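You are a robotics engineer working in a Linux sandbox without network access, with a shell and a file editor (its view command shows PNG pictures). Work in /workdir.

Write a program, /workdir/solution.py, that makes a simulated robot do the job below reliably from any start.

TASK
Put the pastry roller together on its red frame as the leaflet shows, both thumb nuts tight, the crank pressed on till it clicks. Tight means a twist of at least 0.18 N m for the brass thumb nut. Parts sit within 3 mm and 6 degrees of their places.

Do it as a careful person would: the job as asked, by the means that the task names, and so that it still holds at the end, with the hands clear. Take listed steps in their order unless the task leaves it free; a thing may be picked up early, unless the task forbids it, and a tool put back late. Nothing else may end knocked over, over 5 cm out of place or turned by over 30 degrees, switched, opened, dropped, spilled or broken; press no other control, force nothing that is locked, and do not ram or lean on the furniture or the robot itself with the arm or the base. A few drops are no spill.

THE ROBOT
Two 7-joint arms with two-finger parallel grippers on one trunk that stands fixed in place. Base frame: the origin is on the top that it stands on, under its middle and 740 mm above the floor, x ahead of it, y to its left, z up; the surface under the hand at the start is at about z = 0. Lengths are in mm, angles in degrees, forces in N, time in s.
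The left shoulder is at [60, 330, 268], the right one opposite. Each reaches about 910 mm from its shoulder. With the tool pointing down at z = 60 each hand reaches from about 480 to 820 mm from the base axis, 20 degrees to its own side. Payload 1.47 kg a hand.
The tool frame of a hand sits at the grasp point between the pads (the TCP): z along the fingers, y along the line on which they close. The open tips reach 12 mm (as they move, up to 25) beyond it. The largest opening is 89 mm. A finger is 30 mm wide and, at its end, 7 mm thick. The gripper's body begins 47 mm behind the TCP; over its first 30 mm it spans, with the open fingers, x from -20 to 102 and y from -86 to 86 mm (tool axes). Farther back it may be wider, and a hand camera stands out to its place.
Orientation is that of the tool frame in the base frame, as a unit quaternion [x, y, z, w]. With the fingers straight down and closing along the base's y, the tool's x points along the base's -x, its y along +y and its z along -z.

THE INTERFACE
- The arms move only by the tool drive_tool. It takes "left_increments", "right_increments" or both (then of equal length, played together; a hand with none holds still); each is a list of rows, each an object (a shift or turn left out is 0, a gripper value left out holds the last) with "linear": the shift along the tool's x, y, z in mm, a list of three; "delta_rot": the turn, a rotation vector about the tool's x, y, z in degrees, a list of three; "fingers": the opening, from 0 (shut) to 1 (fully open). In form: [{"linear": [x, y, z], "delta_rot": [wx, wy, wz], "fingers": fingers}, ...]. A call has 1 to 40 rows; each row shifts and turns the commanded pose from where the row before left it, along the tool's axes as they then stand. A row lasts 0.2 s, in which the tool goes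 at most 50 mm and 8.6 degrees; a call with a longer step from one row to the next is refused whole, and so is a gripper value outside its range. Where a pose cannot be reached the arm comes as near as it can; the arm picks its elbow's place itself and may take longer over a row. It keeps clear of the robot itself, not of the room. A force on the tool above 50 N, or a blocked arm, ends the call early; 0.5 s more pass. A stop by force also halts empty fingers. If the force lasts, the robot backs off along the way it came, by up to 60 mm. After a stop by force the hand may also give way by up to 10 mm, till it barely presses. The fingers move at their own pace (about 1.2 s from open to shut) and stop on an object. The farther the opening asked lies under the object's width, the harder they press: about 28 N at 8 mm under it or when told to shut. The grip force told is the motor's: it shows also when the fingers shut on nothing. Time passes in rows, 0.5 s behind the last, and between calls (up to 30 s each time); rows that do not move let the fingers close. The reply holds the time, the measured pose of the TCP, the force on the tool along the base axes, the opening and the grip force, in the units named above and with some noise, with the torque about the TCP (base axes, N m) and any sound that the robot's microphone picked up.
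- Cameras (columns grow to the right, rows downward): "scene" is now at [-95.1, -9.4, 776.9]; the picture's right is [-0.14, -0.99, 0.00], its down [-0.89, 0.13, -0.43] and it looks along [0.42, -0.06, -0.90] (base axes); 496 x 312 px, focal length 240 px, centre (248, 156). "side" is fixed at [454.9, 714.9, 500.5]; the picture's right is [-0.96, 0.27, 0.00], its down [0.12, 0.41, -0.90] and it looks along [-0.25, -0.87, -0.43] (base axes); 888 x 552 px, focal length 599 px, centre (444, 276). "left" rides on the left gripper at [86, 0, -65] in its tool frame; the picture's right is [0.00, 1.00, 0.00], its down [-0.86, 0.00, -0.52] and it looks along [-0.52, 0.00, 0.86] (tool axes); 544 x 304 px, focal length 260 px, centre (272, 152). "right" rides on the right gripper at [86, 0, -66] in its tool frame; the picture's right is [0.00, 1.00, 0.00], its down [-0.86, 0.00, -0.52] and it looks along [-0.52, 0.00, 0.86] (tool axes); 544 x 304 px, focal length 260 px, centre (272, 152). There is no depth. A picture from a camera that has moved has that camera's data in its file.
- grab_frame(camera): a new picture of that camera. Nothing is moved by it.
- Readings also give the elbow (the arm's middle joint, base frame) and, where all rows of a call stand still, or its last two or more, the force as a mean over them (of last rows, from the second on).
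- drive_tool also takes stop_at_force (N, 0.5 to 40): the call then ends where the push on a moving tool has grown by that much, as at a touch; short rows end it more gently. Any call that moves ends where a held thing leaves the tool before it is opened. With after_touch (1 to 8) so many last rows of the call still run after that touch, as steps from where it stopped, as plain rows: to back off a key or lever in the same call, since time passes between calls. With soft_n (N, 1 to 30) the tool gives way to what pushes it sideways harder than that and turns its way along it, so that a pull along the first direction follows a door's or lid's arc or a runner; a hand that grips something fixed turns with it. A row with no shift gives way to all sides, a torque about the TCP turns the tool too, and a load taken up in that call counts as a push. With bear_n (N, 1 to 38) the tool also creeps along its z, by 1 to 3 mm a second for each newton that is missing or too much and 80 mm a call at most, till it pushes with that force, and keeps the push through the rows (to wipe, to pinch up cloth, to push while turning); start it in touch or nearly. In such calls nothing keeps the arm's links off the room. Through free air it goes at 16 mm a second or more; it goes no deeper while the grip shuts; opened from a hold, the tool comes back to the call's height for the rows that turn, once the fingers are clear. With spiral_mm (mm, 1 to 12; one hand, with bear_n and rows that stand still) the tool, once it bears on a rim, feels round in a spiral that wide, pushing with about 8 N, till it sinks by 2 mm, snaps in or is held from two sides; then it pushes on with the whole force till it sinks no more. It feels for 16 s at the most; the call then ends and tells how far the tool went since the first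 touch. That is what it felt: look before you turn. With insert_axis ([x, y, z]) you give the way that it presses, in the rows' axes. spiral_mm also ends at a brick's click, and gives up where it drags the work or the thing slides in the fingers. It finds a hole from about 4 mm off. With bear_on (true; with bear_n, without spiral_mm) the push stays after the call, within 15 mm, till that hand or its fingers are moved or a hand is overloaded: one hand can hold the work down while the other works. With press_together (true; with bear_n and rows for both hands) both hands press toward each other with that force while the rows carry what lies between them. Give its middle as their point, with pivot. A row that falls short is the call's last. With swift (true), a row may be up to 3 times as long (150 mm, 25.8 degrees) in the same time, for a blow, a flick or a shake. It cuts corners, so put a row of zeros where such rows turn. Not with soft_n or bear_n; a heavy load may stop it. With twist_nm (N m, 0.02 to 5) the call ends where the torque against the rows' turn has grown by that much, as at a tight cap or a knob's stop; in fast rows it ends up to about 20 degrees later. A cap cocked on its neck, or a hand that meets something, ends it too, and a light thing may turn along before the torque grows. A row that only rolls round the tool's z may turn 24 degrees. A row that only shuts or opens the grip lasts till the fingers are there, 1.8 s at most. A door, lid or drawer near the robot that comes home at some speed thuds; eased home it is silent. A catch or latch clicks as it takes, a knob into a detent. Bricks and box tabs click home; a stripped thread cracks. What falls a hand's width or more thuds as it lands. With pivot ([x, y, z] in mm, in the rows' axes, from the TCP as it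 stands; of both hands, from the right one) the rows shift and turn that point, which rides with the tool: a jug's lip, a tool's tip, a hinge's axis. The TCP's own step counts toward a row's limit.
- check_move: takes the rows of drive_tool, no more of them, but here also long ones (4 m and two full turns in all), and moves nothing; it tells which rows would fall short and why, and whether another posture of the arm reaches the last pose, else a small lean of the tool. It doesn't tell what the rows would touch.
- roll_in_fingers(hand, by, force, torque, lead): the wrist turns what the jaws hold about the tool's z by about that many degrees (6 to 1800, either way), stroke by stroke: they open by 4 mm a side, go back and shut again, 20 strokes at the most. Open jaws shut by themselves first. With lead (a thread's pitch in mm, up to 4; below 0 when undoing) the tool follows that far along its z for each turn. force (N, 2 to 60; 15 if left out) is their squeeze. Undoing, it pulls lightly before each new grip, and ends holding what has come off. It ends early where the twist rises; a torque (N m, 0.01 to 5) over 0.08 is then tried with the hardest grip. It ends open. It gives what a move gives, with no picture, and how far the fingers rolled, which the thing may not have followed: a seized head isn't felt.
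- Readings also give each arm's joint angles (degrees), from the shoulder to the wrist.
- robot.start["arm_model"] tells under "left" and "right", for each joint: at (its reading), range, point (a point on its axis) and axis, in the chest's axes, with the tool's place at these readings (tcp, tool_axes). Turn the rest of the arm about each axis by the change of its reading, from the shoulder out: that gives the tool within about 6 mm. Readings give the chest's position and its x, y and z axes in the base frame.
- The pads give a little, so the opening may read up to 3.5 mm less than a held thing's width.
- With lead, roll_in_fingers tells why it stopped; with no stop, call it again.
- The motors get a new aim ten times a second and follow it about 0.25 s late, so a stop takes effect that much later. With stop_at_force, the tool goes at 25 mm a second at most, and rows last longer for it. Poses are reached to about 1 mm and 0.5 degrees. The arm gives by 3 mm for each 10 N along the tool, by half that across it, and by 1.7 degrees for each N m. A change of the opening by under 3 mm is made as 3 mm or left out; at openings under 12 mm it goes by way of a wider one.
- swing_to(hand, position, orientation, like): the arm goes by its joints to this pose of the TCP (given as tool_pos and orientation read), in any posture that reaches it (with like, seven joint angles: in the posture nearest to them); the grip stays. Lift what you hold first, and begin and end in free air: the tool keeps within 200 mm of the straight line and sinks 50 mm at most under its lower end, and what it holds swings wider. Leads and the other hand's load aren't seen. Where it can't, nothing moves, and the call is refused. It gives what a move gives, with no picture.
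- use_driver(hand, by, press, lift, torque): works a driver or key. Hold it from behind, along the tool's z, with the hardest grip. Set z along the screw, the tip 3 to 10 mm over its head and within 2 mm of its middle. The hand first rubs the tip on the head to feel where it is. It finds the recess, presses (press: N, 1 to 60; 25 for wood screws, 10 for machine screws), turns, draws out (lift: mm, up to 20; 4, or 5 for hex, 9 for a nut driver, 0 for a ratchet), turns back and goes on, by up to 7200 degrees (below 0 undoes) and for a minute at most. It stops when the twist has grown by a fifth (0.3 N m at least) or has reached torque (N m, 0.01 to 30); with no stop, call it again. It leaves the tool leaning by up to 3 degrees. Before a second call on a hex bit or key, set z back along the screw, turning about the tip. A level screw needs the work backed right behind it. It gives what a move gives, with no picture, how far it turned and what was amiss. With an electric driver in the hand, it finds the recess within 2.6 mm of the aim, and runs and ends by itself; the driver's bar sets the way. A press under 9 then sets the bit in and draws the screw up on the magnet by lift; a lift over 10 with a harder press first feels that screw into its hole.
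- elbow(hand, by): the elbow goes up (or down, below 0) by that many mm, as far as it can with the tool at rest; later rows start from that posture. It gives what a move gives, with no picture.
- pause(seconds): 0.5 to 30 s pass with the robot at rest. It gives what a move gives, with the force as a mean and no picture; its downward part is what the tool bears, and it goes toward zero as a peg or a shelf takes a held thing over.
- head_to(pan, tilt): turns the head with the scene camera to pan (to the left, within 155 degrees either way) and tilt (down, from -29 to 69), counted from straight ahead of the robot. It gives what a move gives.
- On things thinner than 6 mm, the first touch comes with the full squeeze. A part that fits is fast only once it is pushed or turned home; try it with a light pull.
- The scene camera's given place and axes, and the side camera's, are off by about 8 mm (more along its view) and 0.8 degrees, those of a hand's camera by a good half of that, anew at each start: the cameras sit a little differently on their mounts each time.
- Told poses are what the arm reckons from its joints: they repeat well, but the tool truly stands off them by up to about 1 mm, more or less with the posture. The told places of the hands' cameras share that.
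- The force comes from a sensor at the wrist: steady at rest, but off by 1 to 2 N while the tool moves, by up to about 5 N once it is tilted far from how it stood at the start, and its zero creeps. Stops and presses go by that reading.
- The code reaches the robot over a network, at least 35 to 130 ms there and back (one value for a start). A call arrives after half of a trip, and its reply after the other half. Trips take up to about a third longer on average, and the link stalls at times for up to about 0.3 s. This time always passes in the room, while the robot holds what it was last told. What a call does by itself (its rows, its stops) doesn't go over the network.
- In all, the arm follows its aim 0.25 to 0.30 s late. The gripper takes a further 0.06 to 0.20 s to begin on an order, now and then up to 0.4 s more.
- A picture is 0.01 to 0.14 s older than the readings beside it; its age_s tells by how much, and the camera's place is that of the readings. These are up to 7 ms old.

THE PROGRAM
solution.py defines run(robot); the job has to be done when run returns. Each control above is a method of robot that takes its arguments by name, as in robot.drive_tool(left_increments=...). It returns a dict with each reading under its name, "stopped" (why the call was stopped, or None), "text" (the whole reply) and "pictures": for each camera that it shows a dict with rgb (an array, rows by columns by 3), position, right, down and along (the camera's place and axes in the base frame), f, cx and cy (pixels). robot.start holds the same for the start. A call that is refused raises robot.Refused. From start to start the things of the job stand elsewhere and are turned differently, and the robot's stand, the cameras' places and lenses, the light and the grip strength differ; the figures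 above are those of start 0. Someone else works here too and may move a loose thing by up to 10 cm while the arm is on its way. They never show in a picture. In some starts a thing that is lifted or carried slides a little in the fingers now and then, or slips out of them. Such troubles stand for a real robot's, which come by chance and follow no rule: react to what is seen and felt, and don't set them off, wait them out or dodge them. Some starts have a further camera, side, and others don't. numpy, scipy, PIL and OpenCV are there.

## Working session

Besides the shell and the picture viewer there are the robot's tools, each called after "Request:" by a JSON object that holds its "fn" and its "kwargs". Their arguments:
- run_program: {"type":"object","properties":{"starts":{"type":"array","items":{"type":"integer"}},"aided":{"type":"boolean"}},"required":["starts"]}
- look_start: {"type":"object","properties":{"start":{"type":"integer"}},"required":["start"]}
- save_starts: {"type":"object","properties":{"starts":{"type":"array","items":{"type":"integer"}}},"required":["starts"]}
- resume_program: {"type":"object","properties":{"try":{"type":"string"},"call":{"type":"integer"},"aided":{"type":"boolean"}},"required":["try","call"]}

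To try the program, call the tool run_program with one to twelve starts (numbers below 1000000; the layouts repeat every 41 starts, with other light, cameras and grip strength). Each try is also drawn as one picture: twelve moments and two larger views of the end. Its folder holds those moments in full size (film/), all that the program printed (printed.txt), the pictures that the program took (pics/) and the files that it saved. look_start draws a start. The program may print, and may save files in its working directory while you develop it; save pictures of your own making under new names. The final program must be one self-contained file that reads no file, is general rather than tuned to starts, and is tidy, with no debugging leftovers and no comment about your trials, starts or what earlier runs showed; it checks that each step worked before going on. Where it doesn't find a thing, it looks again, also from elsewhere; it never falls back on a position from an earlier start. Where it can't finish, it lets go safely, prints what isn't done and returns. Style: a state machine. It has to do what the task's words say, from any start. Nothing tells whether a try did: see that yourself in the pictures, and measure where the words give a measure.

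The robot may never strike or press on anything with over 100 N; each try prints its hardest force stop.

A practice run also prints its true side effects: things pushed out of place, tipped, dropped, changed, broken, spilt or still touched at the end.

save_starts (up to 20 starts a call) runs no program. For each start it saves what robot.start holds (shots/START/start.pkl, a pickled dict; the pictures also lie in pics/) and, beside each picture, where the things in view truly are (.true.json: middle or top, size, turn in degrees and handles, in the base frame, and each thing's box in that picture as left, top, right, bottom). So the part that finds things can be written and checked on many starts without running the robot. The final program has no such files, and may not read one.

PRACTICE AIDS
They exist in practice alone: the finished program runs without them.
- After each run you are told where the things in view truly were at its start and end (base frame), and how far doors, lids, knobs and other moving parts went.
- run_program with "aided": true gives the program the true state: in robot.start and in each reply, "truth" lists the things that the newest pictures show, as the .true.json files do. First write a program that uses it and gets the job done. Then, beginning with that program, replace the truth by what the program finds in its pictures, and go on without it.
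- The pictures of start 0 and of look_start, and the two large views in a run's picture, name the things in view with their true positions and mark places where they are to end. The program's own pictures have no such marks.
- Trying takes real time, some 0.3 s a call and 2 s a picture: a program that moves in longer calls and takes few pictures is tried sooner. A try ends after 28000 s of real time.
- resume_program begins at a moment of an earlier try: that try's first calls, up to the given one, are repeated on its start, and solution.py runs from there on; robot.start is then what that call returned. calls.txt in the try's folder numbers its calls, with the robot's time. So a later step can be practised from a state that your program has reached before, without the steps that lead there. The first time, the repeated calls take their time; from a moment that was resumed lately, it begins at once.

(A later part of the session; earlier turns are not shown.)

```bash
cd /workdir; cat src/80_job.py
```

```text
# ---------------------------------------------------------------- the job

SURVEY = (("left", 260), ("right", -240), ("right", -420), ("right", -600), ("left", 90), ("left", -80))
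FLOORS = (130, 180, 225, 280, 340)
NEAR_BY = np.array([1.5, 1.5, 0.2, 0.0, 0.0, 0.4])
IN_NOTCHES = np.array([1.0, 2.0, 0.5, 0.0, 0.0, 0.0])
IN_PLACE = np.array([0.6, 0.6, 3.0, 1.0, 1.0, 1.0])
IN_HAND = np.array([1.5, 0.0, 1.5, 0.0, 2.0, 0.0])
PATIENCE = 24
THREAD, LEAD, TIGHT = 7.3, 1.25, 0.26


def viewpoint(target, yaw, lean, distance):
    """The pose from which a hand camera looks at a spot; the lean is a rotation vector."""
    back = distance * np.array([0.34, 0, -0.94]) - CAMERA_IN_TOOL[:3, 3]
    return shift(*target) @ spin(lean) @ spin(Z * yaw) @ FINGERS_DOWN @ shift(*back)


def viewpoints(obstacles, arm, target, distance):
    """The easiest viewpoint on each side of a spot with its cost, the easiest first."""
    hinge = unit(np.cross(Z, target - arm.kinematics.shoulder))
    found = []
    for yaw in (90, 180, -90, 0):
        tools = [(abs(lean) / 12, viewpoint(target, yaw, lean * hinge, distance + abs(lean)))
                 for lean in (0, -15, 15, -30, 30, -42)]
        found.append(min(((obstacles.cost(arm, tool, 0) + extra, tool) for extra, tool in tools), key=first_of))
    return sorted((option for option in found if option[0] < 12), key=first_of)


class Job:
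    """The state machine.  Each state is a method that does its part and returns the next state."""

    def __init__(self, robot):
        self.arms = {hand: Arm(robot, hand) for hand in ("left", "right")}
        self.room, self.steps, self.views = Room(), leaflet_steps(), []
        self.arm, self.parked, self.refusal = self.arms["left"], set(), robot.Refused
        self.pick = self.hold = self.target = self.last_seen = self.stuck = None
        self.begin_step()

    def begin_step(self):
        """Forgets what went wrong with the step before."""
        self.setbacks, self.vain_searches, self.fastened = 0, 0, False
        self.mistaken, self.failed_picks, self.failed_grips = [], [], []

    def run(self, state):
        last_resorts = iter([self.give_up, self.give_up, self.withdraw])
        while state is not None:
            checkpoint(self, state)  #dev
            try:
                state = state()
            except (Trouble, self.refusal) as trouble:
                print(f"{self.step.label}: {trouble}")
                self.setbacks += 1
                state = self.recover if self.setbacks < PATIENCE else next(last_resorts, None)
        for step in self.steps[len(self.room.built):]:
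            print(f"Not done: {step.label}")

    @property
    def step(self):
        return self.steps[min(len(self.room.built), len(self.steps) - 1)]

    @property
    def both(self):
        """The arms, the working one first."""
        return sorted(self.arms.values(), key=lambda arm: arm is not self.arm)

    # ------------------------------------------------------------ moving and looking

    def way_to(self, arm, goal, *onward):
        """A way that rises as far as it must to keep clear of everything, or None."""
        obstacles, ways = self.room.obstacles(), []
        hand = hand_shape(round(max(arm.opening, 45)))

        def gap(tools):
            loads = [obstacles.load_clearance(self.step.kind, tool @ self.hold) for tool in tools if self.hold is not None]
            return min(loads + [obstacles.clearance(hand, tool) for tool in tools])

        def above(tool):
            tools = [raised(tool, height) for height in sorted({max(floor, tool[2, 3]) for floor in FLOORS})]
            return [tool for tool in tools if arm.kinematics.best(tool)[1] < math.inf]

        starts, ends = above(arm.aim) or [arm.aim], above(goal)
        for start, end in sorted(itertools.product(starts, ends), key=lambda pair: pair[0][2, 3] + pair[1][2, 3]):
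            arc = arm.arc(start, end)
            ways.append((-min(gap([start] + arc), 22), [start] + arc + [goal]))
            if sum(option[0] <= -22 for option in ways) == 3:
                break
        ways = [way for narrowness, way in sorted(ways, key=first_of) if narrowness < -4]
        return next((way for way in ways[:3:2] if arm.reaches(*way, *onward)), None)

    def travel(self, goal, *onward, opening=None):
        """Takes the working arm to a pose; False if there is no way there and onward."""
        way = self.way_to(self.arm, goal, *onward)
        log("travel", self.arm.hand, goal[:3, 3], way and round(way[0][2, 3]))  #dev
        if way is not None:
            self.parked.discard(self.arm)
            for leg in np.array_split(way, math.ceil(len(way) / 12)):
                self.arm.go(*leg, opening=opening, rest=2 * np.array_equal(leg[-1], goal))
                self.arm.raise_elbow()
        return way is not None

    def work_with(self, arm):
        """Parks the other arm at its side of the table; the left one swings, which keeps its elbow off the wall."""
        for other in set(self.arms.values()) - self.parked - {arm}:
            self.arm = other
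            if other.hand == "left":
                goal = flat(310, np.clip(self.room.frame[1, 3] + 660, 310, 600), 330, 210) @ FINGERS_DOWN
                there = other.swing(goal) or self.travel(goal)
            else:
                goal = flat(300, -700, 330, 122) @ FINGERS_DOWN
                there = self.travel(goal) or other.swing(goal)
            if not there:
                raise Trouble(f"the {other.hand} arm can't get out of the way")
            self.parked.add(other)
        self.arm = arm

    def look(self):
        view = self.arm.look()
        if view.camera.calibrated:
            self.room.note_wood(view)
        return view

    def look_at(self, target, distance, count):
        """Views of a spot from so many sides, by the arm that has it easiest."""
        obstacles, views = self.room.obstacles(), []
        options = [(cost + 3 * (arm is not self.arm) + 9 * (not arm.camera.calibrated), arm, tool)
                   for arm in self.both for cost, tool in viewpoints(obstacles, arm, target, distance)]
        for _, arm, tool in sorted(options, key=first_of)[:count + 2]:
            if len(views) < count:
                self.work_with(arm)
                views += [self.look()] if self.travel(tool, opening=0) else []
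        return views

    def missing(self, kind):
        """How many parts of a kind are still needed and not known to lie anywhere."""
        needed = sum(step.kind is kind for step in self.steps[len(self.room.built):])
        return needed - len(self.room.lying(kind))

    def missing_kinds(self):
        return [kind for kind in dict.fromkeys(step.kind for step in self.steps) if self.missing(kind) > 0]

    def note_things(self, sightings, views, least):
        """Notes missing parts that were sighted; of two that claim one spot the likelier counts."""
        room = self.room
        for sighting in sorted(sightings, key=lambda found: -found.merit):
            kind, rivals = sighting.kind, [thing for thing in room.loose if overlap(thing, sighting)]
            log("sighting", kind.name, sighting.spot, sighting.place[2, :3], sighting.merit, len(rivals))  #dev
            if (sighting.merit > least and self.missing(kind) > 0 and not room.is_in_the_work(sighting)
                    and all(kind.gap(sighting.place, place) > 5 for place in self.mistaken)
                    and all(thing.kind is not kind
                            and Sighting(thing.kind, thing.place, views).merit < sighting.merit - 0.1 for thing in rivals)):
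                room.loose = [thing for thing in room.loose if thing not in rivals] + [Thing(kind, sighting.place)]

    def confirm(self, thing, views):
        """Fits a loose thing to views; gives how it shows in the last of them."""
        others = self.room.shapes()
        fit = Fit(thing.kind.shape, thing.place, views, thing.slack, others=others, reaches=(6, 4, 2.5, 1.5))
        sighting = Sighting(thing.kind, fit.place, views[-1:], others=others, reaches=(2.5, 1.5))
        log("confirm", thing.kind.name, sighting.spot, fit.moved, np.array([sighting.merit, sighting.likeness, fit.support, fit.detail, fit.seen, sighting.filled, sighting.apart]))  #dev
        if sighting.likeness > 0.3:
            thing.lies_at(fit.place)
        return sighting

    def sight_on_frame(self, views):
        """Where the views show the part on its way or in its place, if they do, and whether it is home."""
        step, room = self.step, self.room
        best = None
        for short, roll in itertools.product(np.arange(0, step.entry + 1, 5), step.rolls):
            sighting = Sighting(step.kind, room.frame @ step.short_by(short, roll), views, IN_PLACE, room.shapes())
            best = sighting if best is None or sighting.likeness > best.likeness else best
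            if best.likeness > 0.7:
                break
        short = (inverse(room.frame) @ best.place - step.place)[:3, 3] @ step.back
        log("on frame", short, best.fit.moved, np.array([best.likeness, best.fit.support, best.fit.detail, best.fit.seen, best.filled]))  #dev
        if best.likeness < 0.52:
            return None, False
        return best.place, short < step.leeway and abs(best.fit.moved[0]) < 2.4

    def lose(self, spot):
        """Notes that the part is no longer where it was, but somewhere near a spot."""
        self.last_seen, self.hold = spot * (1, 1, 0), None
        self.setbacks += 1

    def forget(self, thing):
        """Notes that a loose part doesn't lie as it was taken to."""
        self.room.loose.remove(thing)
        self.mistaken.append(thing.place)
        self.lose(thing.spot)

    def check_load(self):
        """Looks whether the part is still in the fingers and how it lies there; gives the view."""
        arm, kind, width, view = self.arm, self.step.kind, self.pick.grip.width, self.look()
        pads, expected = arm.tool @ shift(z=tip_reach(width) - 6), arm.tool @ self.hold
        if not arm.holds(width):
            self.lose(carry(expected, kind.shape.middle))
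            raise Trouble("it slipped out of the fingers")

        def slid(doubt, z=0, turn=0):
            guess = pads @ nudge((0, 0, z, 0, turn, 0)) @ inverse(pads) @ expected
            sighting = Sighting(kind, guess, [view], IN_HAND, others, pivot=pads, reaches=(6, 4, 2.5, 1.5, 1.5))
            return sighting.likeness - doubt, inverse(pads) @ sighting.place @ inverse(expected) @ pads

        others = self.room.shapes()
        options = [slid(0)]
        if options[0][0] < 0.58:
            options += [slid(0.1, z=z) for z in (-5, 5, 10)]
            options += [slid(0.2, turn=side * turn) for turn in (10, 22, 36, 52, 70, 88) for side in (-1, 1)]
        likeness, slide = max(options, key=first_of)
        log("load", arm.opening, np.array([options[0][0], likeness]), *[np.r_[s[[0, 2], 3], turn_of(s)[1]] for s in (options[0][1], slide)])  #dev
        if abs(turn_of(slide)[1]) < 4:
            sunk = slide[2, 3] - slide[0, 3] * np.divide(*carry(inverse(pads), view.eye[:3, 3])[::-2])
            slide = shift(z=sunk * (abs(sunk) > 2))
        if likeness > 0.35:
            self.hold = inverse(arm.tool) @ pads @ slide @ inverse(pads) @ expected
            if np.abs(slide - np.eye(4)).max() > 0.01: log("  SLID", slide[2, 3], turn_of(slide)[1])  #dev
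        view.load = [(kind.shape, arm.tool @ self.hold)]
        return view

    def is_askew(self):
        """Whether the part lies so far off its planned grip that it can't be put on."""
        off = self.hold @ self.pick.grip.tool
        return norm(turn_of(off)) > 12 or norm(off[:3, 3]) > 9

    def goal(self, distance):
        """The tool's pose when the part is so far short of its place."""
        return self.target @ self.step.short_by(distance) @ inverse(self.hold)

    def shortfall(self):
        """How far the part in the fingers is short of its place."""
        return (inverse(self.target) @ self.arm.tool @ self.hold - self.step.place)[:3, 3] @ self.step.back

    def let_go(self):
        self.arm.grip(self.pick.grip.width + 7)
        self.arm.drive(rest=1)
        self.hold = self.target = None

    # ------------------------------------------------------------ states: getting to know the place

    def survey(self):
        """Looks over the table with both hand cameras and finds the frame."""
        self.views = []
        for hand, y in SURVEY:
            self.arm = arm = self.arms[hand]
            goal = viewpoint((320, y, 0), 90, -20 * X, 370)
            if not self.views and arm.drive(raised(arm.aim, 330), opening=0):
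                arm.swing(goal)
            arm.go(*arm.arc(arm.aim, goal), opening=0, rest=1)
            self.views.append(arm.look())
            self.room.note_wood(self.views[-1])
        frames = search(FRAME, self.views)
        if not frames:
            self.setbacks += PATIENCE // 3
            raise Trouble("the red frame is not to be seen")
        self.room.frame = frames[0].place
        self.room.outline()
        return self.calibrate

    def calibrate(self):
        """Looks at the frame from three sides with each hand, which tells how the cameras truly sit."""
        room = self.room
        for arm in self.arms.values():
            self.work_with(arm)
            options = viewpoints(room.obstacles(), arm, carry(room.frame, (-15, 0, 40)), 285)[:3]
            for _, tool in sorted(options, key=lambda option: arm.kinematics.best(option[1])[0][6]):
                if self.travel(tool):
                    self.views.append(arm.look())
        sighting = calibrate(room.frame, showing(self.views, FRAME.shape, room.frame))
        log("frame", sighting.place[:3, 3], yaw_of(sighting.place), sighting.fit.support, *[arm.camera.error for arm in self.arms.values()])  #dev
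        if sighting.fit.support < 0.45:
            raise Trouble("the red frame can't be measured")
        room.frame, room.measured = sighting.place, True
        room.bare[:] = False
        for view in self.views:
            room.note_wood(view)
        sightings = [found for kind in self.missing_kinds() for found in room.search_table(kind, self.views, False)]
        self.note_things(sightings, self.views, 0.42)
        room.outline()
        self.views = []
        self.begin_step()
        return self.choose

    def find(self):
        """Takes stock where a part was last seen; while it is missing, looks all round the frame and on it."""
        kind, room, doubt = self.step.kind, self.room, 0.07 * self.vain_searches
        targets = [(x, y, 0) for y in (0, -240, 240, -380, 380) for x in (-170, 90)] + [(0, 0, DECK_Z)]
        targets = list(carry(room.frame, targets))
        if self.last_seen is not None:
            targets = [self.last_seen] + sorted(targets, key=lambda target: norm(target - self.last_seen))
        for target in targets:
            self.last_seen, views = target, self.look_at(target, 300, 2)
< truncated lines 293-341 >
...has been tried too often")
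        if not things or self.last_seen is not None:
            return self.find
        if self.reach_to_take([thing for thing in things if thing.spot[2] > DECK_Z]) or self.reach_to_take(things):
            return self.approach
        self.failed_grips = []
        if self.reach_to_shove(self.room.round_about(things)):
            return self.shove
        self.failed_picks = []
        self.forget(things[0])
        raise Trouble("no hand can get at it")

    def shove(self):
        """Slides a thing that can't be gripped, or that is in the way, to where there is room."""
        arm, shove = self.arm, self.pick
        self.failed_picks.append(shove)
        self.room.loose.remove(shove.thing)
        self.lose(shove.thing.spot + shove.way / 2)
        if arm.drive(shove.tool, stride=5, stop_at_force=6):
            arm.drive(shift(*shove.way) @ shove.tool, stride=5, stop_at_force=10)
            arm.go(shift(*-5 * unit(shove.way)) @ arm.aim)
        arm.go(arm.aim @ shift(z=-60), stride=12)
        return self.choose

    def approach(self):
        """Makes sure that the part still lies there, and comes down round it."""
        arm, pick, thing = self.arm, self.pick, self.pick.thing
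        above, views = arm.aim, [self.look()]
        there = self.confirm(thing, views).merit > 0.5 - 0.07 * self.vain_searches
        if there:
            arm.go(pick.tool @ shift(z=-40), rest=2)
            sighting = self.confirm(thing, views + [self.look()])
            there = sighting.merit > 0.3 or sighting.likeness > 0.55
        if not there:
            self.forget(thing)
            arm.go(above)
            return self.choose
        if not (arm.step_to(pick.tool @ shift(z=-8), stride=5, stop_at_force=8)
                and arm.step_to(pick.tool, stride=3, stop_at_force=8)):
            self.fail_pick("the fingers met something on the way down")
        log("at grasp", (inverse(pick.tool) @ arm.tool)[:3, 3], arm.force)  #dev
        return self.grasp

    def fail_pick(self, reason):
        self.failed_picks.append(self.pick)
        self.last_seen = self.pick.thing.spot * (1, 1, 0)
        raise Trouble(reason)

    def shut(self):
        """Shuts the fingers on the part."""
        self.arm.grip(0)
        self.arm.drive(rest=2)
        if not self.arm.holds(self.pick.grip.width) or self.arm.opening > self.pick.grip.width + 3:
            self.fail_pick("the fingers did not close on it")

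    def grasp(self):
        """Shuts the fingers, measures how the part lies in them and lifts it."""
        arm, pick, kind = self.arm, self.pick, self.step.kind
        self.shut()
        lay, pinched = pick.thing.place @ pick.twin, arm.tool @ inverse(pick.grip.tool)
        expected = flat(*pinched[:2, 3], lay[2, 3], turn_of(pinched @ inverse(lay))[2]) @ pose(turn=lay[:3, :3])
        fit = Fit(kind.shape, expected, [self.look()], (1.5, 1.5, 0.1, 0, 0, 0.7), reaches=(5, 3, 1.5, 1.5))
        log("gripped", arm.opening, arm.force, fit.moved, np.array([fit.support, fit.detail, fit.seen]))  #dev
        self.hold = inverse(arm.tool) @ fit.place
        self.room.loose.remove(pick.thing)
        self.mistaken = []
        aside = way_out(self.room.obstacles(), kind, fit.place, arm.tool, pick.grip.width)
        log("aside", aside)  #dev
        arm.go(shift(z=7) @ arm.aim, shift(*aside + 7 * Z) @ arm.aim, stride=7)
        arm.go(shift(z=45) @ arm.aim, stride=20, rest=1)
        self.check_load()
        return self.offer if pick.direct and not self.is_askew() else self.set_down

    def set_down(self):
        """Puts the part on a free spot of the table."""
        arm, step, planned = self.arm, self.step, self.hold
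        self.setbacks += 1
        for place in itertools.islice(stopovers(self.room, self.both, step, planned, self.pick.grip.width), 12):
            tool = place @ inverse(planned)
            if self.travel(shift(z=65) @ tool, tool):
                self.check_load()
                swung = norm(turn_of(inverse(planned) @ self.hold)) > 12
                if swung and self.setbacks < PATIENCE:
                    return self.set_down
                if arm.drive(shift(z=12) @ tool, stride=5, stop_at_force=5):
                    arm.step_to(shift(z=-2) @ tool, stride=2, stop_at_force=5)
                log("set down", (arm.tool - tool)[:3, 3], arm.force)  #dev
                self.let_go()
                if swung or not step.kind.can_rest(place):
                    self.last_seen = place[:3, 3] * (1, 1, 0)
                else:
                    self.room.loose.append(Thing(step.kind, step.kind.grounded(place)))
                arm.go(arm.aim @ shift(z=-50), stride=20)
                return self.choose
        raise Trouble("there is no free spot for it")

    # ------------------------------------------------------------ states: putting a part on

    def close_in(self, gap, stride):
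        """Brings the part so near to where it first meets the work."""
        if not self.arm.step_to(self.goal(self.step.entry + gap), stride=stride, stop_at_force=8):
            raise Trouble("it met something in front of its place")

    def offer(self):
        """Brings the part in front of its place and measures the frame from there."""
        arm, step, frame = self.arm, self.step, self.room.frame
        places = [frame @ step.short_by(short) for short in (step.entry + 45, step.release)]
        if not self.travel(*(place @ inverse(self.hold) for place in places)):
            self.failed_grips.append((arm, self.pick.grip))
            raise Trouble("the arm can't reach its place")
        views = [self.check_load()]
        if not self.is_askew():
            self.target = frame
            self.close_in(14, stride=5)
            views.append(self.check_load())
        if self.is_askew():
            raise Trouble("it has swung in the fingers")
        others = self.room.shapes()[1:]
        guide, place, slack = (FRAME_PINS, frame, NEAR_BY) if step.kind is not CRANK else (*others.pop(2), IN_NOTCHES)
        fit = Fit(guide, place, views, slack, frame @ shift(*step.place[:3, 3]), others + [(FRAME_BODY, frame)], (6, 4, 2.5, 1.5))
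        log("target", fit.moved, np.array([fit.support, fit.seen]))  #dev
        if fit.support > 0.3:
            self.target = fit.place @ inverse(place) @ frame
        for distance in (8, 3):
            self.close_in(distance, stride=3)
            log("aim", (arm.tool - self.goal(step.entry + distance))[:3, 3], turn_of(arm.tool @ inverse(self.goal(0))))  #dev
        return self.put_on

    @property
    def put_on(self):
        """The state that takes the part the rest of its way."""
        return {NUT: self.screw, CRANK: self.press}.get(self.step.kind, self.lower)

    def sink(self, end):
        """Moves the part on till it is so far short of its place; False if it meets something."""
        mouth = self.step.entry - 22
        for distance, stride in ((max(mouth, end), 2), (min(end + 6, mouth), 5), (end, 2)):
            if end <= distance < self.shortfall() - 1:
                free = self.arm.step_to(self.goal(distance), stride=stride, stop_at_force=6)
                log("sink", self.shortfall(), (self.arm.tool - self.goal(self.shortfall()))[:2, 3], self.arm.force, self.arm.torque, free)  #dev
                if not free:
                    return False
        return True

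    def push(self, force, **options):
        """Presses the part toward its place."""
        arm = self.arm
        axis = -self.step.back @ (inverse(self.target) @ arm.aim)[:3, :3]
        arm.drive(rest=8, bear_n=force, insert_axis=axis.tolist(), **options)
        arm.aim = pose(arm.tool[:3, 3], arm.aim[:3, :3])

    def feel(self, force=5):
        """Feels round for the holes; True if the part went on."""
        arm, before = self.arm, self.shortfall()
        jam = arm.tool[:3, 3]  #dev
        self.push(force, spiral_mm=4)
        self.target = shift(*(arm.tool - self.goal(self.shortfall()))[:3, 3]) @ self.target
        log("feel", self.shortfall(), arm.tool[:3, 3] - jam, arm.stopped)  #dev
        return self.shortfall() < before - 1.5 and norm((self.target - self.room.frame)[:3, 3]) < 7

    def work_on(self, end, enough):
        """Sinks the part, feeling for the holes wherever it is stopped farther short than is enough."""
        for _ in range(6):
            if self.sink(end) or self.shortfall() < enough or not self.arm.holds(self.pick.grip.width):
                return
            if not self.feel():
                break
        if self.shortfall() > enough + 1.5 and self.arm.holds(self.pick.grip.width):
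            raise Trouble("it does not go on")

    def lower(self):
        """Lowers the part over its posts or into its notches."""
        self.work_on(self.step.release or -1.5, self.step.release + 2)
        if self.step.kind in (DRIVE_ROLLER, TOP_ROLLER) and self.arm.holds(self.pick.grip.width):
            return self.centre
        self.let_go()
        return self.withdraw_from_part

    def centre(self):
        """Feels how far a roller can slide between its blocks, and leaves it in the middle."""
        arm, axis, ends = self.arm, self.target[:3, 1], []
        start = shift(z=2) @ pose(arm.tool[:3, 3], arm.aim[:3, :3])
        for side in (-1, 1):
            arm.go(start, stride=2, rest=1)
            if not arm.drive(shift(*side * 8 * axis) @ start, stride=1, stop_at_force=5):
                ends.append((arm.tool - start)[:3, 3] @ axis)
            log("end", ends, arm.force)  #dev
        middle = shift(*axis * (np.mean(ends) if len(ends) == 2 else 0)) @ start
        arm.go(middle, stride=2, rest=1)
        arm.step_to(shift(z=-2) @ middle, stride=1, stop_at_force=6)
        log("centred", (inverse(self.room.frame) @ arm.tool @ self.hold)[:3, 3])  #dev
        self.let_go()
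        return self.withdraw_from_part

    def screw(self):
        """Sets the nut on its stud and the open fingers evenly round it."""
        self.work_on(-1.5, THREAD + 2)
        centred = self.target @ self.step.short_by(self.shortfall()) @ self.pick.grip.tool
        held = self.arm.holds(self.pick.grip.width)
        self.let_go()
        return self.tighten if held and self.arm.step_to(centred, stride=2, stop_at_force=8) else self.withdraw_from_part

    def tighten(self):
        """Turns the nut down till it takes the torque."""
        arm = self.arm
        for _ in range(5):
            arm.raise_elbow()
            arm.call("roll_in_fingers", by=750, lead=LEAD, torque=TIGHT)
            log("rolled", arm.tool[:3, 3], arm.force, arm.torque, arm.joints)  #dev
            self.fastened = "torque asked for" in (arm.stopped or "")
            if self.fastened:
                break
        return self.withdraw_from_part

    def press(self):
        """Slides the crank onto its stub and presses till it clicks."""
        arm = self.arm
        self.sink(2)
        self.push(10)
        log("pushed", self.shortfall(), arm.force)  #dev
        if self.shortfall() > 5 and not self.feel(10):
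            raise Trouble("it does not go on")
        for force in (17, 23, 28, 33):
            if not arm.heard_click:
                self.push(force)
                log("pushed", self.shortfall(), arm.force, arm.opening)  #dev
        if not arm.heard_click:
            raise Trouble("it does not click")
        self.fastened = True
        self.let_go()
        return self.withdraw_from_part

    def withdraw_from_part(self):
        """Backs the open hand off the part."""
        self.last_seen = carry(self.room.frame, self.step.place[:3, 3])
        self.arm.go(self.arm.aim @ shift(z=-50), stride=12)
        self.arm.go(raised(self.arm.aim, STUD_Z + 45), opening=self.pick.grip.width + 30, rest=1)
        return self.inspect

    def inspect(self):
        """Looks whether the part sits in its place."""
        step, room = self.step, self.room
        place, home = self.sight_on_frame([self.look()])
        if not home:
            views = self.look_at(carry(room.frame, step.place[:3, 3]), 230, 2)
            place, home = self.sight_on_frame(views or [self.look()])
        if place is None:
            self.lose(carry(room.frame, step.place[:3, 3]))
            raise Trouble("it is not in its place")
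        self.last_seen = None
        if not home or step.kind in (NUT, CRANK) and not self.fastened:
            self.stuck = Thing(step.kind, place)
            return self.regrip
        room.built.append((step.kind, room.frame @ step.place))
        self.begin_step()
        return self.choose if len(room.built) < len(self.steps) else self.withdraw

    def regrip(self):
        """Takes hold of a part that has stayed on its way, to go on with it."""
        self.setbacks += 2
        self.last_seen = self.stuck.spot
        for pick in sorted(direct_picks(self.room, self.both, self.step, self.stuck), key=lambda option: option.cost):
            self.work_with(pick.arm)
            if self.setbacks < PATIENCE and self.travel(pick.tool @ shift(z=-60), pick.tool, opening=pick.opening):
                self.pick = pick
                if not self.arm.step_to(pick.tool, stride=4, stop_at_force=8):
                    self.fail_pick("the fingers met something on the way down")
                self.shut()
                self.hold, self.target, self.last_seen = inverse(pick.grip.tool), self.room.frame, None
                return self.put_on
        raise Trouble("it has stuck on its way")

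    # ------------------------------------------------------------ states: troubles and the end

    def back_off(self):
        """Draws the hand out of where it is, the way it came."""
        arm = self.arm
        if self.hold is None:
            if arm.squeeze > 5 and arm.opening > 1 and self.pick:
                arm.grip(max(self.pick.opening, arm.opening + 7))
            away = arm.aim @ shift(z=-60)
        elif self.target is not None:
            away = self.goal(self.step.entry + 30)
        else:
            away = shift(z=40) @ arm.aim
        self.target = None
        if arm.aim[2, 3] < 260:
            arm.drive(away, stride=5, stop_at_force=25)
        arm.raise_elbow()

    def recover(self):
        """Frees the hand and takes up the step anew."""
        self.back_off()
        if not self.room.measured:
            return self.survey
        if len(self.room.built) == len(self.steps):
            return self.withdraw
        if self.hold is not None:
            self.check_load()
        return self.choose if self.hold is None else self.set_down

    def give_up(self):
        """Lets go safely."""
        self.back_off()
        if self.hold is not None:
            self.set_down()
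        return self.withdraw

    def withdraw(self):
        """Takes the hands clear of the work."""
        if self.room.frame is not None:
            self.work_with(None)
        return None


def run(robot):
    job = Job(robot)
    job.run(job.survey)
```

```bash
cd /workdir; sed -n 285,345p src/80_job.py
```

```text
        """Takes stock where a part was last seen; while it is missing, looks all round the frame and on it."""
        kind, room, doubt = self.step.kind, self.room, 0.07 * self.vain_searches
        targets = [(x, y, 0) for y in (0, -240, 240, -380, 380) for x in (-170, 90)] + [(0, 0, DECK_Z)]
        targets = list(carry(room.frame, targets))
        if self.last_seen is not None:
            targets = [self.last_seen] + sorted(targets, key=lambda target: norm(target - self.last_seen))
        for target in targets:
            self.last_seen, views = target, self.look_at(target, 300, 2)
            self.last_seen, known = None, room.lying(kind)
            if not views:
                continue
            room.review(views, target)
            sightings = [found for lost in self.missing_kinds() for found in room.search_table(lost, views, True)]
            if self.missing(kind) > 0 and room.is_over_frame(target, 50):
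                if self.sight_on_frame(views)[0] is not None:
                    return self.inspect
                sightings += [found for found in room.search_frame(kind, views)
                              if found.merit > 0.62 - doubt and len(views) > 1]
            self.note_things(sightings, views, 0.5 - doubt)
            room.note_strays(views, target)
            if self.missing(kind) < 1 or any(thing not in known for thing in room.lying(kind)):
                return self.choose
            strays = [thing for thing in room.loose if isinstance(thing, Stray) and thing.colour == kind.marks[0][0]]
            if self.setbacks < PATIENCE // 2 and self.reach_to_shove(strays):
                return self.shove
        self.mistaken = []
        self.vain_searches += 1
        self.setbacks += PATIENCE // 4
        raise Trouble("it is not to be found")

    # ------------------------------------------------------------ states: fetching a part

    def reach(self, picks):
        """Brings a hand in front of the first pick that it can get to; False if there is none."""
        ruled_out = list(self.failed_picks)
        for pick in picks:
            if (pick.arm, pick.grip) not in self.failed_grips and not any(pick.is_like(other) for other in ruled_out):
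                log("try", self.step.label, pick.direct, pick.arm.hand, pick.cost, pick.thing.spot, pick.tool[:3, 2], pick.opening, getattr(pick, "way", ""))  #dev
                self.work_with(pick.arm)
                if self.travel(pick.tool @ shift(z=-105), pick.tool, opening=pick.opening):
                    self.pick = pick
                    return True
                ruled_out.append(pick)
        return False

    def reach_to_take(self, things):
        return self.reach(ranked_picks(self.room, self.both, self.step, things, haste=5 * self.setbacks))

    def reach_to_shove(self, things):
        options = [shove for thing in things for shove in shoves(self.room, self.both, thing)]
        return self.reach(sorted(options, key=lambda shove: shove.cost))

    def choose(self):
        """Goes for a part of the next step; one that has fallen on the frame comes first."""
        things = self.room.lying(self.step.kind)
        if self.setbacks >= PATIENCE:
            raise Trouble("it has been tried too often")
        if not things or self.last_seen is not None:
            return self.find
        if self.reach_to_take([thing for thing in things if thing.spot[2] > DECK_Z]) or self.reach_to_take(things):
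            return self.approach
```

```bash
cd /workdir; cat src/00_head.py src/10_pose.py src/20_solids.py src/30_things.py
```

```text
"""Assembles the pastry roller on its red frame, step by step as its leaflet shows.

Lengths are in mm, angles in degrees and forces in N.  A pose is a 4 x 4 matrix.
"""
import functools
import itertools
import math

import cv2
import numpy as np
from scipy.spatial.transform import Rotation


# ---------------------------------------------------------------- poses

X, Y, Z = np.eye(3)


def pose(position=(0, 0, 0), turn=None):
    matrix = np.eye(4)
    matrix[:3, 3] = position
    if turn is not None:
        matrix[:3, :3] = turn
    return matrix


def shift(x=0.0, y=0.0, z=0.0):
    return pose((x, y, z))


def spin(vector):
    """The pose that turns by a rotation vector."""
    return pose(turn=cv2.Rodrigues(np.radians(np.asarray(vector, float)))[0])


def nudge(six):
    """The pose with the given three shifts and rotation vector."""
    return shift(*six[:3]) @ spin(six[3:])


def flat(x, y, z, yaw):
    return shift(x, y, z) @ spin(Z * yaw)


def inverse(matrix):
    return pose(-matrix[:3, :3].T @ matrix[:3, 3], matrix[:3, :3].T)


def carry(matrix, points):
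    return np.asarray(points, float) @ matrix[:3, :3].T + matrix[:3, 3]


def turn_of(matrix):
    return Rotation.from_matrix(matrix[:3, :3]).as_rotvec(degrees=True)


def heading_of(vectors):
    return np.degrees(np.arctan2(vectors[..., 1], vectors[..., 0]))


def yaw_of(matrix):  #dev
    return heading_of(matrix[:3, 0])  #dev


def raised(matrix, height):
    return shift(z=max(height - matrix[2, 3], 0.0)) @ matrix


def norm(vectors):
    return np.sqrt(np.einsum("...i,...i->...", vectors, vectors))


def largest(vectors):
    return np.maximum(np.maximum(vectors[..., 0], vectors[..., 1]), vectors[..., 2])


def unit(vectors):
    return vectors / np.maximum(norm(vectors), 1e-9)[..., None]


def first_of(option):
    return option[0]


# ---------------------------------------------------------------- solids
#
# Every solid tells its edges as seen from an eye (points, tangents, the way out of the solid
# or zero at an inner edge, and which of them face the eye), whether it hides points from
# that eye, and how far points are from it.

SKIN = 0.35


def along(length, step):
    count = max(1, round(length / step))
    return (np.arange(count) + 0.5) / count


def circle(centre, axis, radius, step):
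    first = unit(np.cross(axis, X if abs(axis[0]) < 0.9 else Y))
    second = np.cross(axis, first)
    angle = 2 * np.pi * along(max(2 * np.pi * radius, 10 * step), step)[:, None]
    out = np.cos(angle) * first + np.sin(angle) * second
    return centre + radius * out, np.cross(axis, out), out


class Box:
    def __init__(self, xs, ys, zs, rounded=0.0):
        self.low, self.high = np.array([xs, ys, zs], float).T
        self.rounded = rounded
        self.sampled = {}

    def sample(self, step):
        axes, rows = np.eye(3), []
        middle, half = (self.low + self.high) / 2, (self.high - self.low) / 2
        for k, one, two in itertools.product(range(3), (-1, 1), (-1, 1)):
            first, second = one * axes[k - 1], two * axes[k - 2]
            for t in along(2 * half[k], step):
                point = middle + half * (first + second + (2 * t - 1) * axes[k])
                rows.append((point, axes[k], first, second))
        return np.array(rows).transpose(1, 0, 2)

    def edges(self, eye, step):
        if step not in self.sampled:
            self.sampled[step] = self.sample(step)
        points, tangents, first, second = self.sampled[step]
        ray = eye - points
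        sees_first, sees_second = np.sum(ray * first, 1) > 0, np.sum(ray * second, 1) > 0
        outline = sees_first != sees_second
        out = unit(np.cross(tangents, ray))
        out *= (np.sign(np.sum(out * (first + second), 1)) * outline)[:, None]
        if self.rounded:
            return points + self.rounded * (out - first - second), tangents, out, outline
        return points, tangents, out, sees_first | sees_second

    def hides(self, points, eye):
        ray, skin = eye - points + 1e-9, SKIN + 0.3 * self.rounded
        one, two = (self.low + skin - points) / ray, (self.high - skin - points) / ray
        enter, leave = largest(np.minimum(one, two)), -largest(-np.maximum(one, two))
        return (leave > np.maximum(enter, 0)) & (enter < 1)

    def distance(self, points):
        beyond = np.maximum(self.low - points, points - self.high)
        return norm(np.maximum(beyond, 0)) + np.minimum(largest(beyond), 0)

    def hull(self):
        return np.array(list(itertools.product(*zip(self.low, self.high))))


class Rod:
    def __init__(self, start, end, radius):
        self.start, self.end, self.radius = np.array(start, float), np.array(end, float), radius
        self.length = norm(self.end - self.start)
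        self.axis = (self.end - self.start) / self.length

    def edges(self, eye, step):
        pieces = []
        for centre, face in ((self.start, -self.axis), (self.end, self.axis)):
            points, tangents, radial = circle(centre, self.axis, self.radius, step)
            ray = eye - points
            sees_face, sees_side = ray @ face > 0, np.sum(ray * radial, 1) > 0
            out = unit(np.cross(tangents, ray))
            out *= (np.sign(np.sum(out * (radial + face), 1)) * (sees_face != sees_side))[:, None]
            pieces.append((points, tangents, out, sees_face | sees_side))
        toward = eye - self.start
        toward = toward - (toward @ self.axis) * self.axis
        cosine = min(1.0, self.radius / max(norm(toward), 1e-9))
        line = self.start + along(self.length, step)[:, None] * (self.end - self.start)
        ones = np.ones((len(line), 1))
        for side in (-1, 1):
            out = cosine * unit(toward) + side * math.sqrt(1 - cosine ** 2) * np.cross(self.axis, unit(toward))
            pieces.append((line + self.radius * out, ones * self.axis, ones * out, ones[:, 0] * cosine < 1))
        return [np.concatenate(column) for column in zip(*pieces)]

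    def hides(self, points, eye):
        offset, ray = points - self.start, eye - points
        height, climb = offset @ self.axis, ray @ self.axis + 1e-9
        offset, ray = offset - height[:, None] * self.axis, ray - climb[:, None] * self.axis
        a, b = np.sum(ray * ray, 1) + 1e-12, np.sum(offset * ray, 1)
        spread = b * b - a * (np.sum(offset * offset, 1) - (self.radius - SKIN) ** 2)
        root = np.sqrt(np.maximum(spread, 0))
        one, two = (SKIN - height) / climb, (self.length - SKIN - height) / climb
        enter = np.maximum((-b - root) / a, np.minimum(one, two))
        leave = np.minimum((-b + root) / a, np.maximum(one, two))
        return (spread > 0) & (leave > np.maximum(enter, 0)) & (enter < 1)

    def distance(self, points):
        offset = points - self.start
        height = offset @ self.axis
        beside = norm(offset - height[..., None] * self.axis) - self.radius
        beyond = np.maximum(-height, height - self.length)
        return np.hypot(np.maximum(beside, 0), np.maximum(beyond, 0)) + np.minimum(np.maximum(beside, beyond), 0)

    def hull(self):
        return np.concatenate([circle(centre, self.axis, self.radius, self.radius / 2.5)[0]
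                               for centre in (self.start, self.end)])


class Bore:
    """The rim of a hole in a face that looks along the axis."""

    def __init__(self, centre, axis, radius):
        self.centre, self.axis, self.radius = np.array(centre, float), np.array(axis, float), radius

    def edges(self, eye, step):
        points, tangents, _ = circle(self.centre, self.axis, self.radius, step * 0.7)
        return points, tangents, 0 * points, unit(eye - points) @ self.axis > 0.2


def upright(x, y, zs, radius):
    return Rod((x, y, zs[0]), (x, y, zs[1]), radius)


def lying(x, ys, z, radius):
    return Rod((x, ys[0], z), (x, ys[1], z), radius)


class Shape:
    """A rigid thing made of solids."""

    def __init__(self, solids, bores=()):
        self.solids, self.bores = list(solids), list(bores)
        hulls = [solid.hull() for solid in self.solids]
        self.hull, self.splits = np.concatenate(hulls), np.cumsum([len(hull) for hull in hulls])[:-1]
        self.middle = (self.hull.min(0) + self.hull.max(0)) / 2
        self.corners = np.array(list(itertools.product(*zip(self.hull.min(0), self.middle, self.hull.max(0)))))

    def hides(self, points, eye):
        return np.any([solid.hides(points, eye) for solid in self.solids], 0)

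    def distance(self, points):
        return np.min([solid.distance(points) for solid in self.solids], 0)

    def cloud(self, step):
        """Points that lie a step apart on the solids' surfaces."""
        clouds = []
        for solid in self.solids:
            hull = solid.hull()
            lines = [np.linspace(low, high, 1 + math.ceil((high - low) / step))
                     for low, high in zip(hull.min(0), hull.max(0))]
            points = np.stack(np.meshgrid(*lines), -1).reshape(-1, 3)
            clouds += [points[np.abs(solid.distance(points) + 0.4 * step) < 0.6 * step], hull]
        return np.concatenate(clouds)

    def edges(self, eye, step):
        """Points, tangents and outward directions of all edges, and which of them show."""
        pieces = [piece.edges(eye, step) for piece in self.solids + self.bores]
        points, tangents, out, shows = [np.concatenate(column) for column in zip(*pieces)]
        owner = np.concatenate([np.full(len(piece[0]), k) for k, piece in enumerate(pieces)])
        shows &= ~self.hides(points, eye)
        for k, solid in enumerate(self.solids):
            shows &= (owner == k) | (owner >= len(self.solids)) | (solid.distance(points) > SKIN)
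        beside = points + out
        out[self.hides(beside + 300 * unit(beside - eye), eye)] = 0
        return points, tangents, out, shows


# ---------------------------------------------------------------- the things of the job
#
# A part's own axes are the frame's when it is in place: the rollers lie along y, the crank is
# on the side of -y, the chute on the side of -x and z is up.

SIDE_Y, POST_X, POST_RADIUS = 70.0, 20.0, 4.0
DECK_Z, SHORT_POST_Z, STUD_Z = 55.0, 146.0, 162.0
PEG_X, PEG_Y, PEG_SHOULDER_Z, PEG_Z = -56.0, 40.0, 92.5, 99.0
BLOCK_HEIGHT, SPACER_HEIGHT, BRIDGE_HEIGHT, NUT_HEIGHT = 30.0, 9.0, 24.0, 18.0
NOTCH_Z, SHAFT_RADIUS, ROLLER_RADIUS = 20.3, 4.5, 18.0
STUB_ROOT_Y, STUB_END_Y, CRANK_THROW = -90.0, -100.0, 52.0


def pin(x, y, low, high, radius):
    return [upright(x, y, (low, high - 1.2), radius), upright(x, y, (high - 2.2, high), radius - 1.2)]


def post_height(x, y):
    return STUD_Z if x * y < 0 else SHORT_POST_Z


def link(y, height):
    """The two bosses that slide over a pair of posts, and their holes."""
    return ([upright(x, y, (0, height), 7.9) for x in (-POST_X, POST_X)],
            [Bore((x, y, height), Z, 4.4) for x in (-POST_X, POST_X)])


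def frame_shapes():
    body = [Box((-74.8, 44.8), (-99.8, 99.8), (0.3, 7), 0.5), Box((-65.5, 33.3), (-81.5, 81.5), (4, DECK_Z - 1), 2)]
    pins = []
    for side in (-1, 1):
        for x in (-POST_X, POST_X):
            pins += pin(x, side * SIDE_Y, DECK_Z - 3, post_height(x, side), POST_RADIUS - 0.1)
        pins += [upright(PEG_X, side * PEG_Y, (DECK_Z - 3, PEG_SHOULDER_Z), 5.9)]
        pins += pin(PEG_X, side * PEG_Y, PEG_SHOULDER_Z - 3, PEG_Z, 3)
    return Shape(body), Shape(pins)


def block_shape():
    bosses, holes = link(0, BLOCK_HEIGHT)
    web = [Box((-20, 20), (-7, 7), (0, NOTCH_Z))]
    web += [Box(xs, (-7, 7), (0, BLOCK_HEIGHT)) for xs in ((-20, -5.5), (5.5, 20))]
    return Shape(bosses + web, holes)


def spacer_shape():
    bosses, holes = link(0, SPACER_HEIGHT)
    return Shape(bosses + [Box((-20, 20), (-7, 7), (0, SPACER_HEIGHT))], holes)


def bridge_shape():
    solids, holes = [Box((-10.6, 10.6), (-SIDE_Y, SIDE_Y), (16, BRIDGE_HEIGHT - 0.2))], []
    for y in (-SIDE_Y, SIDE_Y):
        bosses, bores = link(y, BRIDGE_HEIGHT)
        solids += bosses + [Box((-20, 20), (y - 7, y + 7), (0, BRIDGE_HEIGHT))]
        holes += bores
    return Shape(solids, holes)


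def roller_shape(driven):
    solids = [lying(0, (-60.2, 60.2), 0, ROLLER_RADIUS),
              lying(0, (STUB_ROOT_Y if driven else -81, 81), 0, SHAFT_RADIUS)]
    return Shape(solids + [lying(0, (STUB_END_Y, STUB_ROOT_Y + 1), 0, 3)] * driven)


def chute_shape():
    walls = [Box((-27, 27), ys, (0, 18)) for ys in ((-56, -52.5), (52.5, 56))]
    return Shape([Box((-27, 27), (-56, 56), (0, 4))] + walls, [Bore((0, y, 4), Z, 3.5) for y in (-PEG_Y, PEG_Y)])


def nut_shape():
    return Shape([upright(0, 0, (0, 7), 8), upright(0, 0, (6.3, NUT_HEIGHT - 0.7), 12.8)],
                 [Bore((0, 0, NUT_HEIGHT), Z, 4)])


def crank_shape():
    return Shape([lying(0, (-18, 0), 0, 9.8), Box((0, 58), (-18, -12), (-5.5, 5.5)),
                  lying(CRANK_THROW, (-52, -18), 0, 9.8), lying(CRANK_THROW, (-56, -51), 0, 7)],
                 [Bore((0, 0, 0), Y, 3.6)])


def tip_reach(opening):
    """How far the finger tips stand beyond the TCP."""
    return math.sqrt(59.0 ** 2 - (opening / 2 - 7.5) ** 2) - 34.0


def finger_solids(opening):
    gap, tip = opening / 2, tip_reach(opening)
    steps = ((7.5, 0, 17), (11.5, 17, 38), (17, 38, 50), (30, 50, 58), (58 - 0.37 * gap, 58, 110))
    return [Box((-15, 15), sorted((side * gap, side * (gap + thickness))), (tip - back, tip - front))
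            for side in (-1, 1) for thickness, front, back in steps]


@functools.cache
def hand_shape(opening):
    """The gripper with its camera, and the room that they sweep as they back off."""
    return Shape(finger_solids(opening) + [
        Box((-21, 21), (-50, 50), (-77, -47)), Box((-38, 38), (-53, 53), (-160, -77)),
        Box((-62, -35), (-19, 19), (-200, -77)), Box((68, 104), (-17, 17), (-200, -48)),
        Box((30, 80), (-9, 9), (-200, -70)), upright(0, 0, (-290, -160), 46)])


REVERSED = spin(Z * 180)


class Kind:
    """A kind of thing.

    It is told by its marks: a colour for all of it, or colours with the pieces that have them.  Its
    rests are the ways it lies steadily on a top, the right way up first; its stances also include
    the shaky ones.  From a tipped pose it falls over to the right way up.  Its twins are the turns
    after which it looks the same.  A pinch is a point in it and the line on which the jaws close.
    """

    def __init__(self, name, shape, marks, pinches=(), toppled=(), shaky=(), tipped=(), twins=(REVERSED,), inner=0.2):
        self.name, self.shape, self.pinches = name, shape, pinches
        self.marks = [(marks, shape)] if isinstance(marks, str) else marks
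        self.size = np.ptp(shape.hull, axis=0).max()
        self.inner, self.cloud = inner, shape.cloud(4.0 if pinches else 6.0)
        self.rests = [self.grounded(spin(vector)) for vector in (0 * Z, *toppled)]
        self.stances = self.rests + [self.grounded(spin(vector)) for vector in shaky]
        self.tipped = [self.grounded(spin(vector)) for vector in tipped]
        self.twins = [np.eye(4), *twins]

    def skin(self):
        return self.shape.cloud(0.9)

    def gap(self, one, two):
        """How far apart two places are, where twins count as the same."""
        corners = self.shape.corners
        return min(norm(carry(one, corners) - carry(two @ twin, corners)).max() for twin in self.twins)

    def lowest(self, place):
        return carry(place, self.shape.hull)[:, 2].min()

    def grounded(self, place):
        return shift(z=-self.lowest(place)) @ place

    def can_rest(self, place):
        return any(rest[2, :3] @ (place @ twin)[2, :3] > 0.99 for rest in self.rests for twin in self.twins)


FRAME_BODY, FRAME_PINS = frame_shapes()
WOODEN_MARKS = [("pale", Shape([lying(0, (-90, -61), 0, 3.5), lying(0, (61, 81), 0, 3.5)])),
                ("pale", Shape([lying(0, (STUB_END_Y + 1, -84), 0, 3.5)])),
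                ("wood", Shape(roller_shape(True).solids[:1]))]
ROLLED = (spin(Y * 11), spin(Y * -11))
FLIPPED = shift(z=SPACER_HEIGHT) @ spin(X * 180)
ROUND_BARREL = [((0, y, 0), X) for y in (0, -12, 12)]

FRAME = Kind("frame", Shape(FRAME_BODY.solids + FRAME_PINS.solids), [("red", FRAME_BODY)], twins=())
BLOCK = Kind("bearing block", block_shape(), "dark", [((0, 0, 15), axis) for axis in (X, Y, Z)],
             toppled=(X * 90, X * 180), shaky=(Y * 90,))
SPACER = Kind("spacer", spacer_shape(), "blue", [((0, 0, 4.5), axis) for axis in (X, Y, Z)],
              toppled=(X * 90,), shaky=(Y * 90,), twins=(REVERSED, FLIPPED, FLIPPED @ REVERSED))
DRIVE_ROLLER = Kind("wooden roller", roller_shape(True), WOODEN_MARKS, ROUND_BARREL, twins=ROLLED)
TOP_ROLLER = Kind("white roller", roller_shape(False), "pale", ROUND_BARREL,
                  twins=[REVERSED, *ROLLED, *(REVERSED @ twin for twin in ROLLED)])
BRIDGE = Kind("bridge", bridge_shape(), "pale", [((0, 0, 20), X), ((-16, SIDE_Y, 12), Y)],
              toppled=(Y * 90, Y * 180))
NUT = Kind("thumb nut", nut_shape(), "gold", [((0, 0, 12), Y), ((0, 0, 8.65), Z)], toppled=(Y * 90, Y * 180),
           twins=[spin(Z * angle) for angle in range(30, 360, 30)], inner=0.5)
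CHUTE = Kind("chute", chute_shape(), "pale", [((0, 54.25, 12), Y), ((-16, 54.25, 12), Y), ((0, 0, 2), X)],
             toppled=(Y * 90, X * 90, Y * 180))
CRANK = Kind("crank", crank_shape(), [("red", Shape(crank_shape().solids[2:]))],
             [((26, -15, 0), Y), ((CRANK_THROW, -37, 0), X)], toppled=(X * 180,), tipped=(Y * -64, Y * -76), twins=())
```

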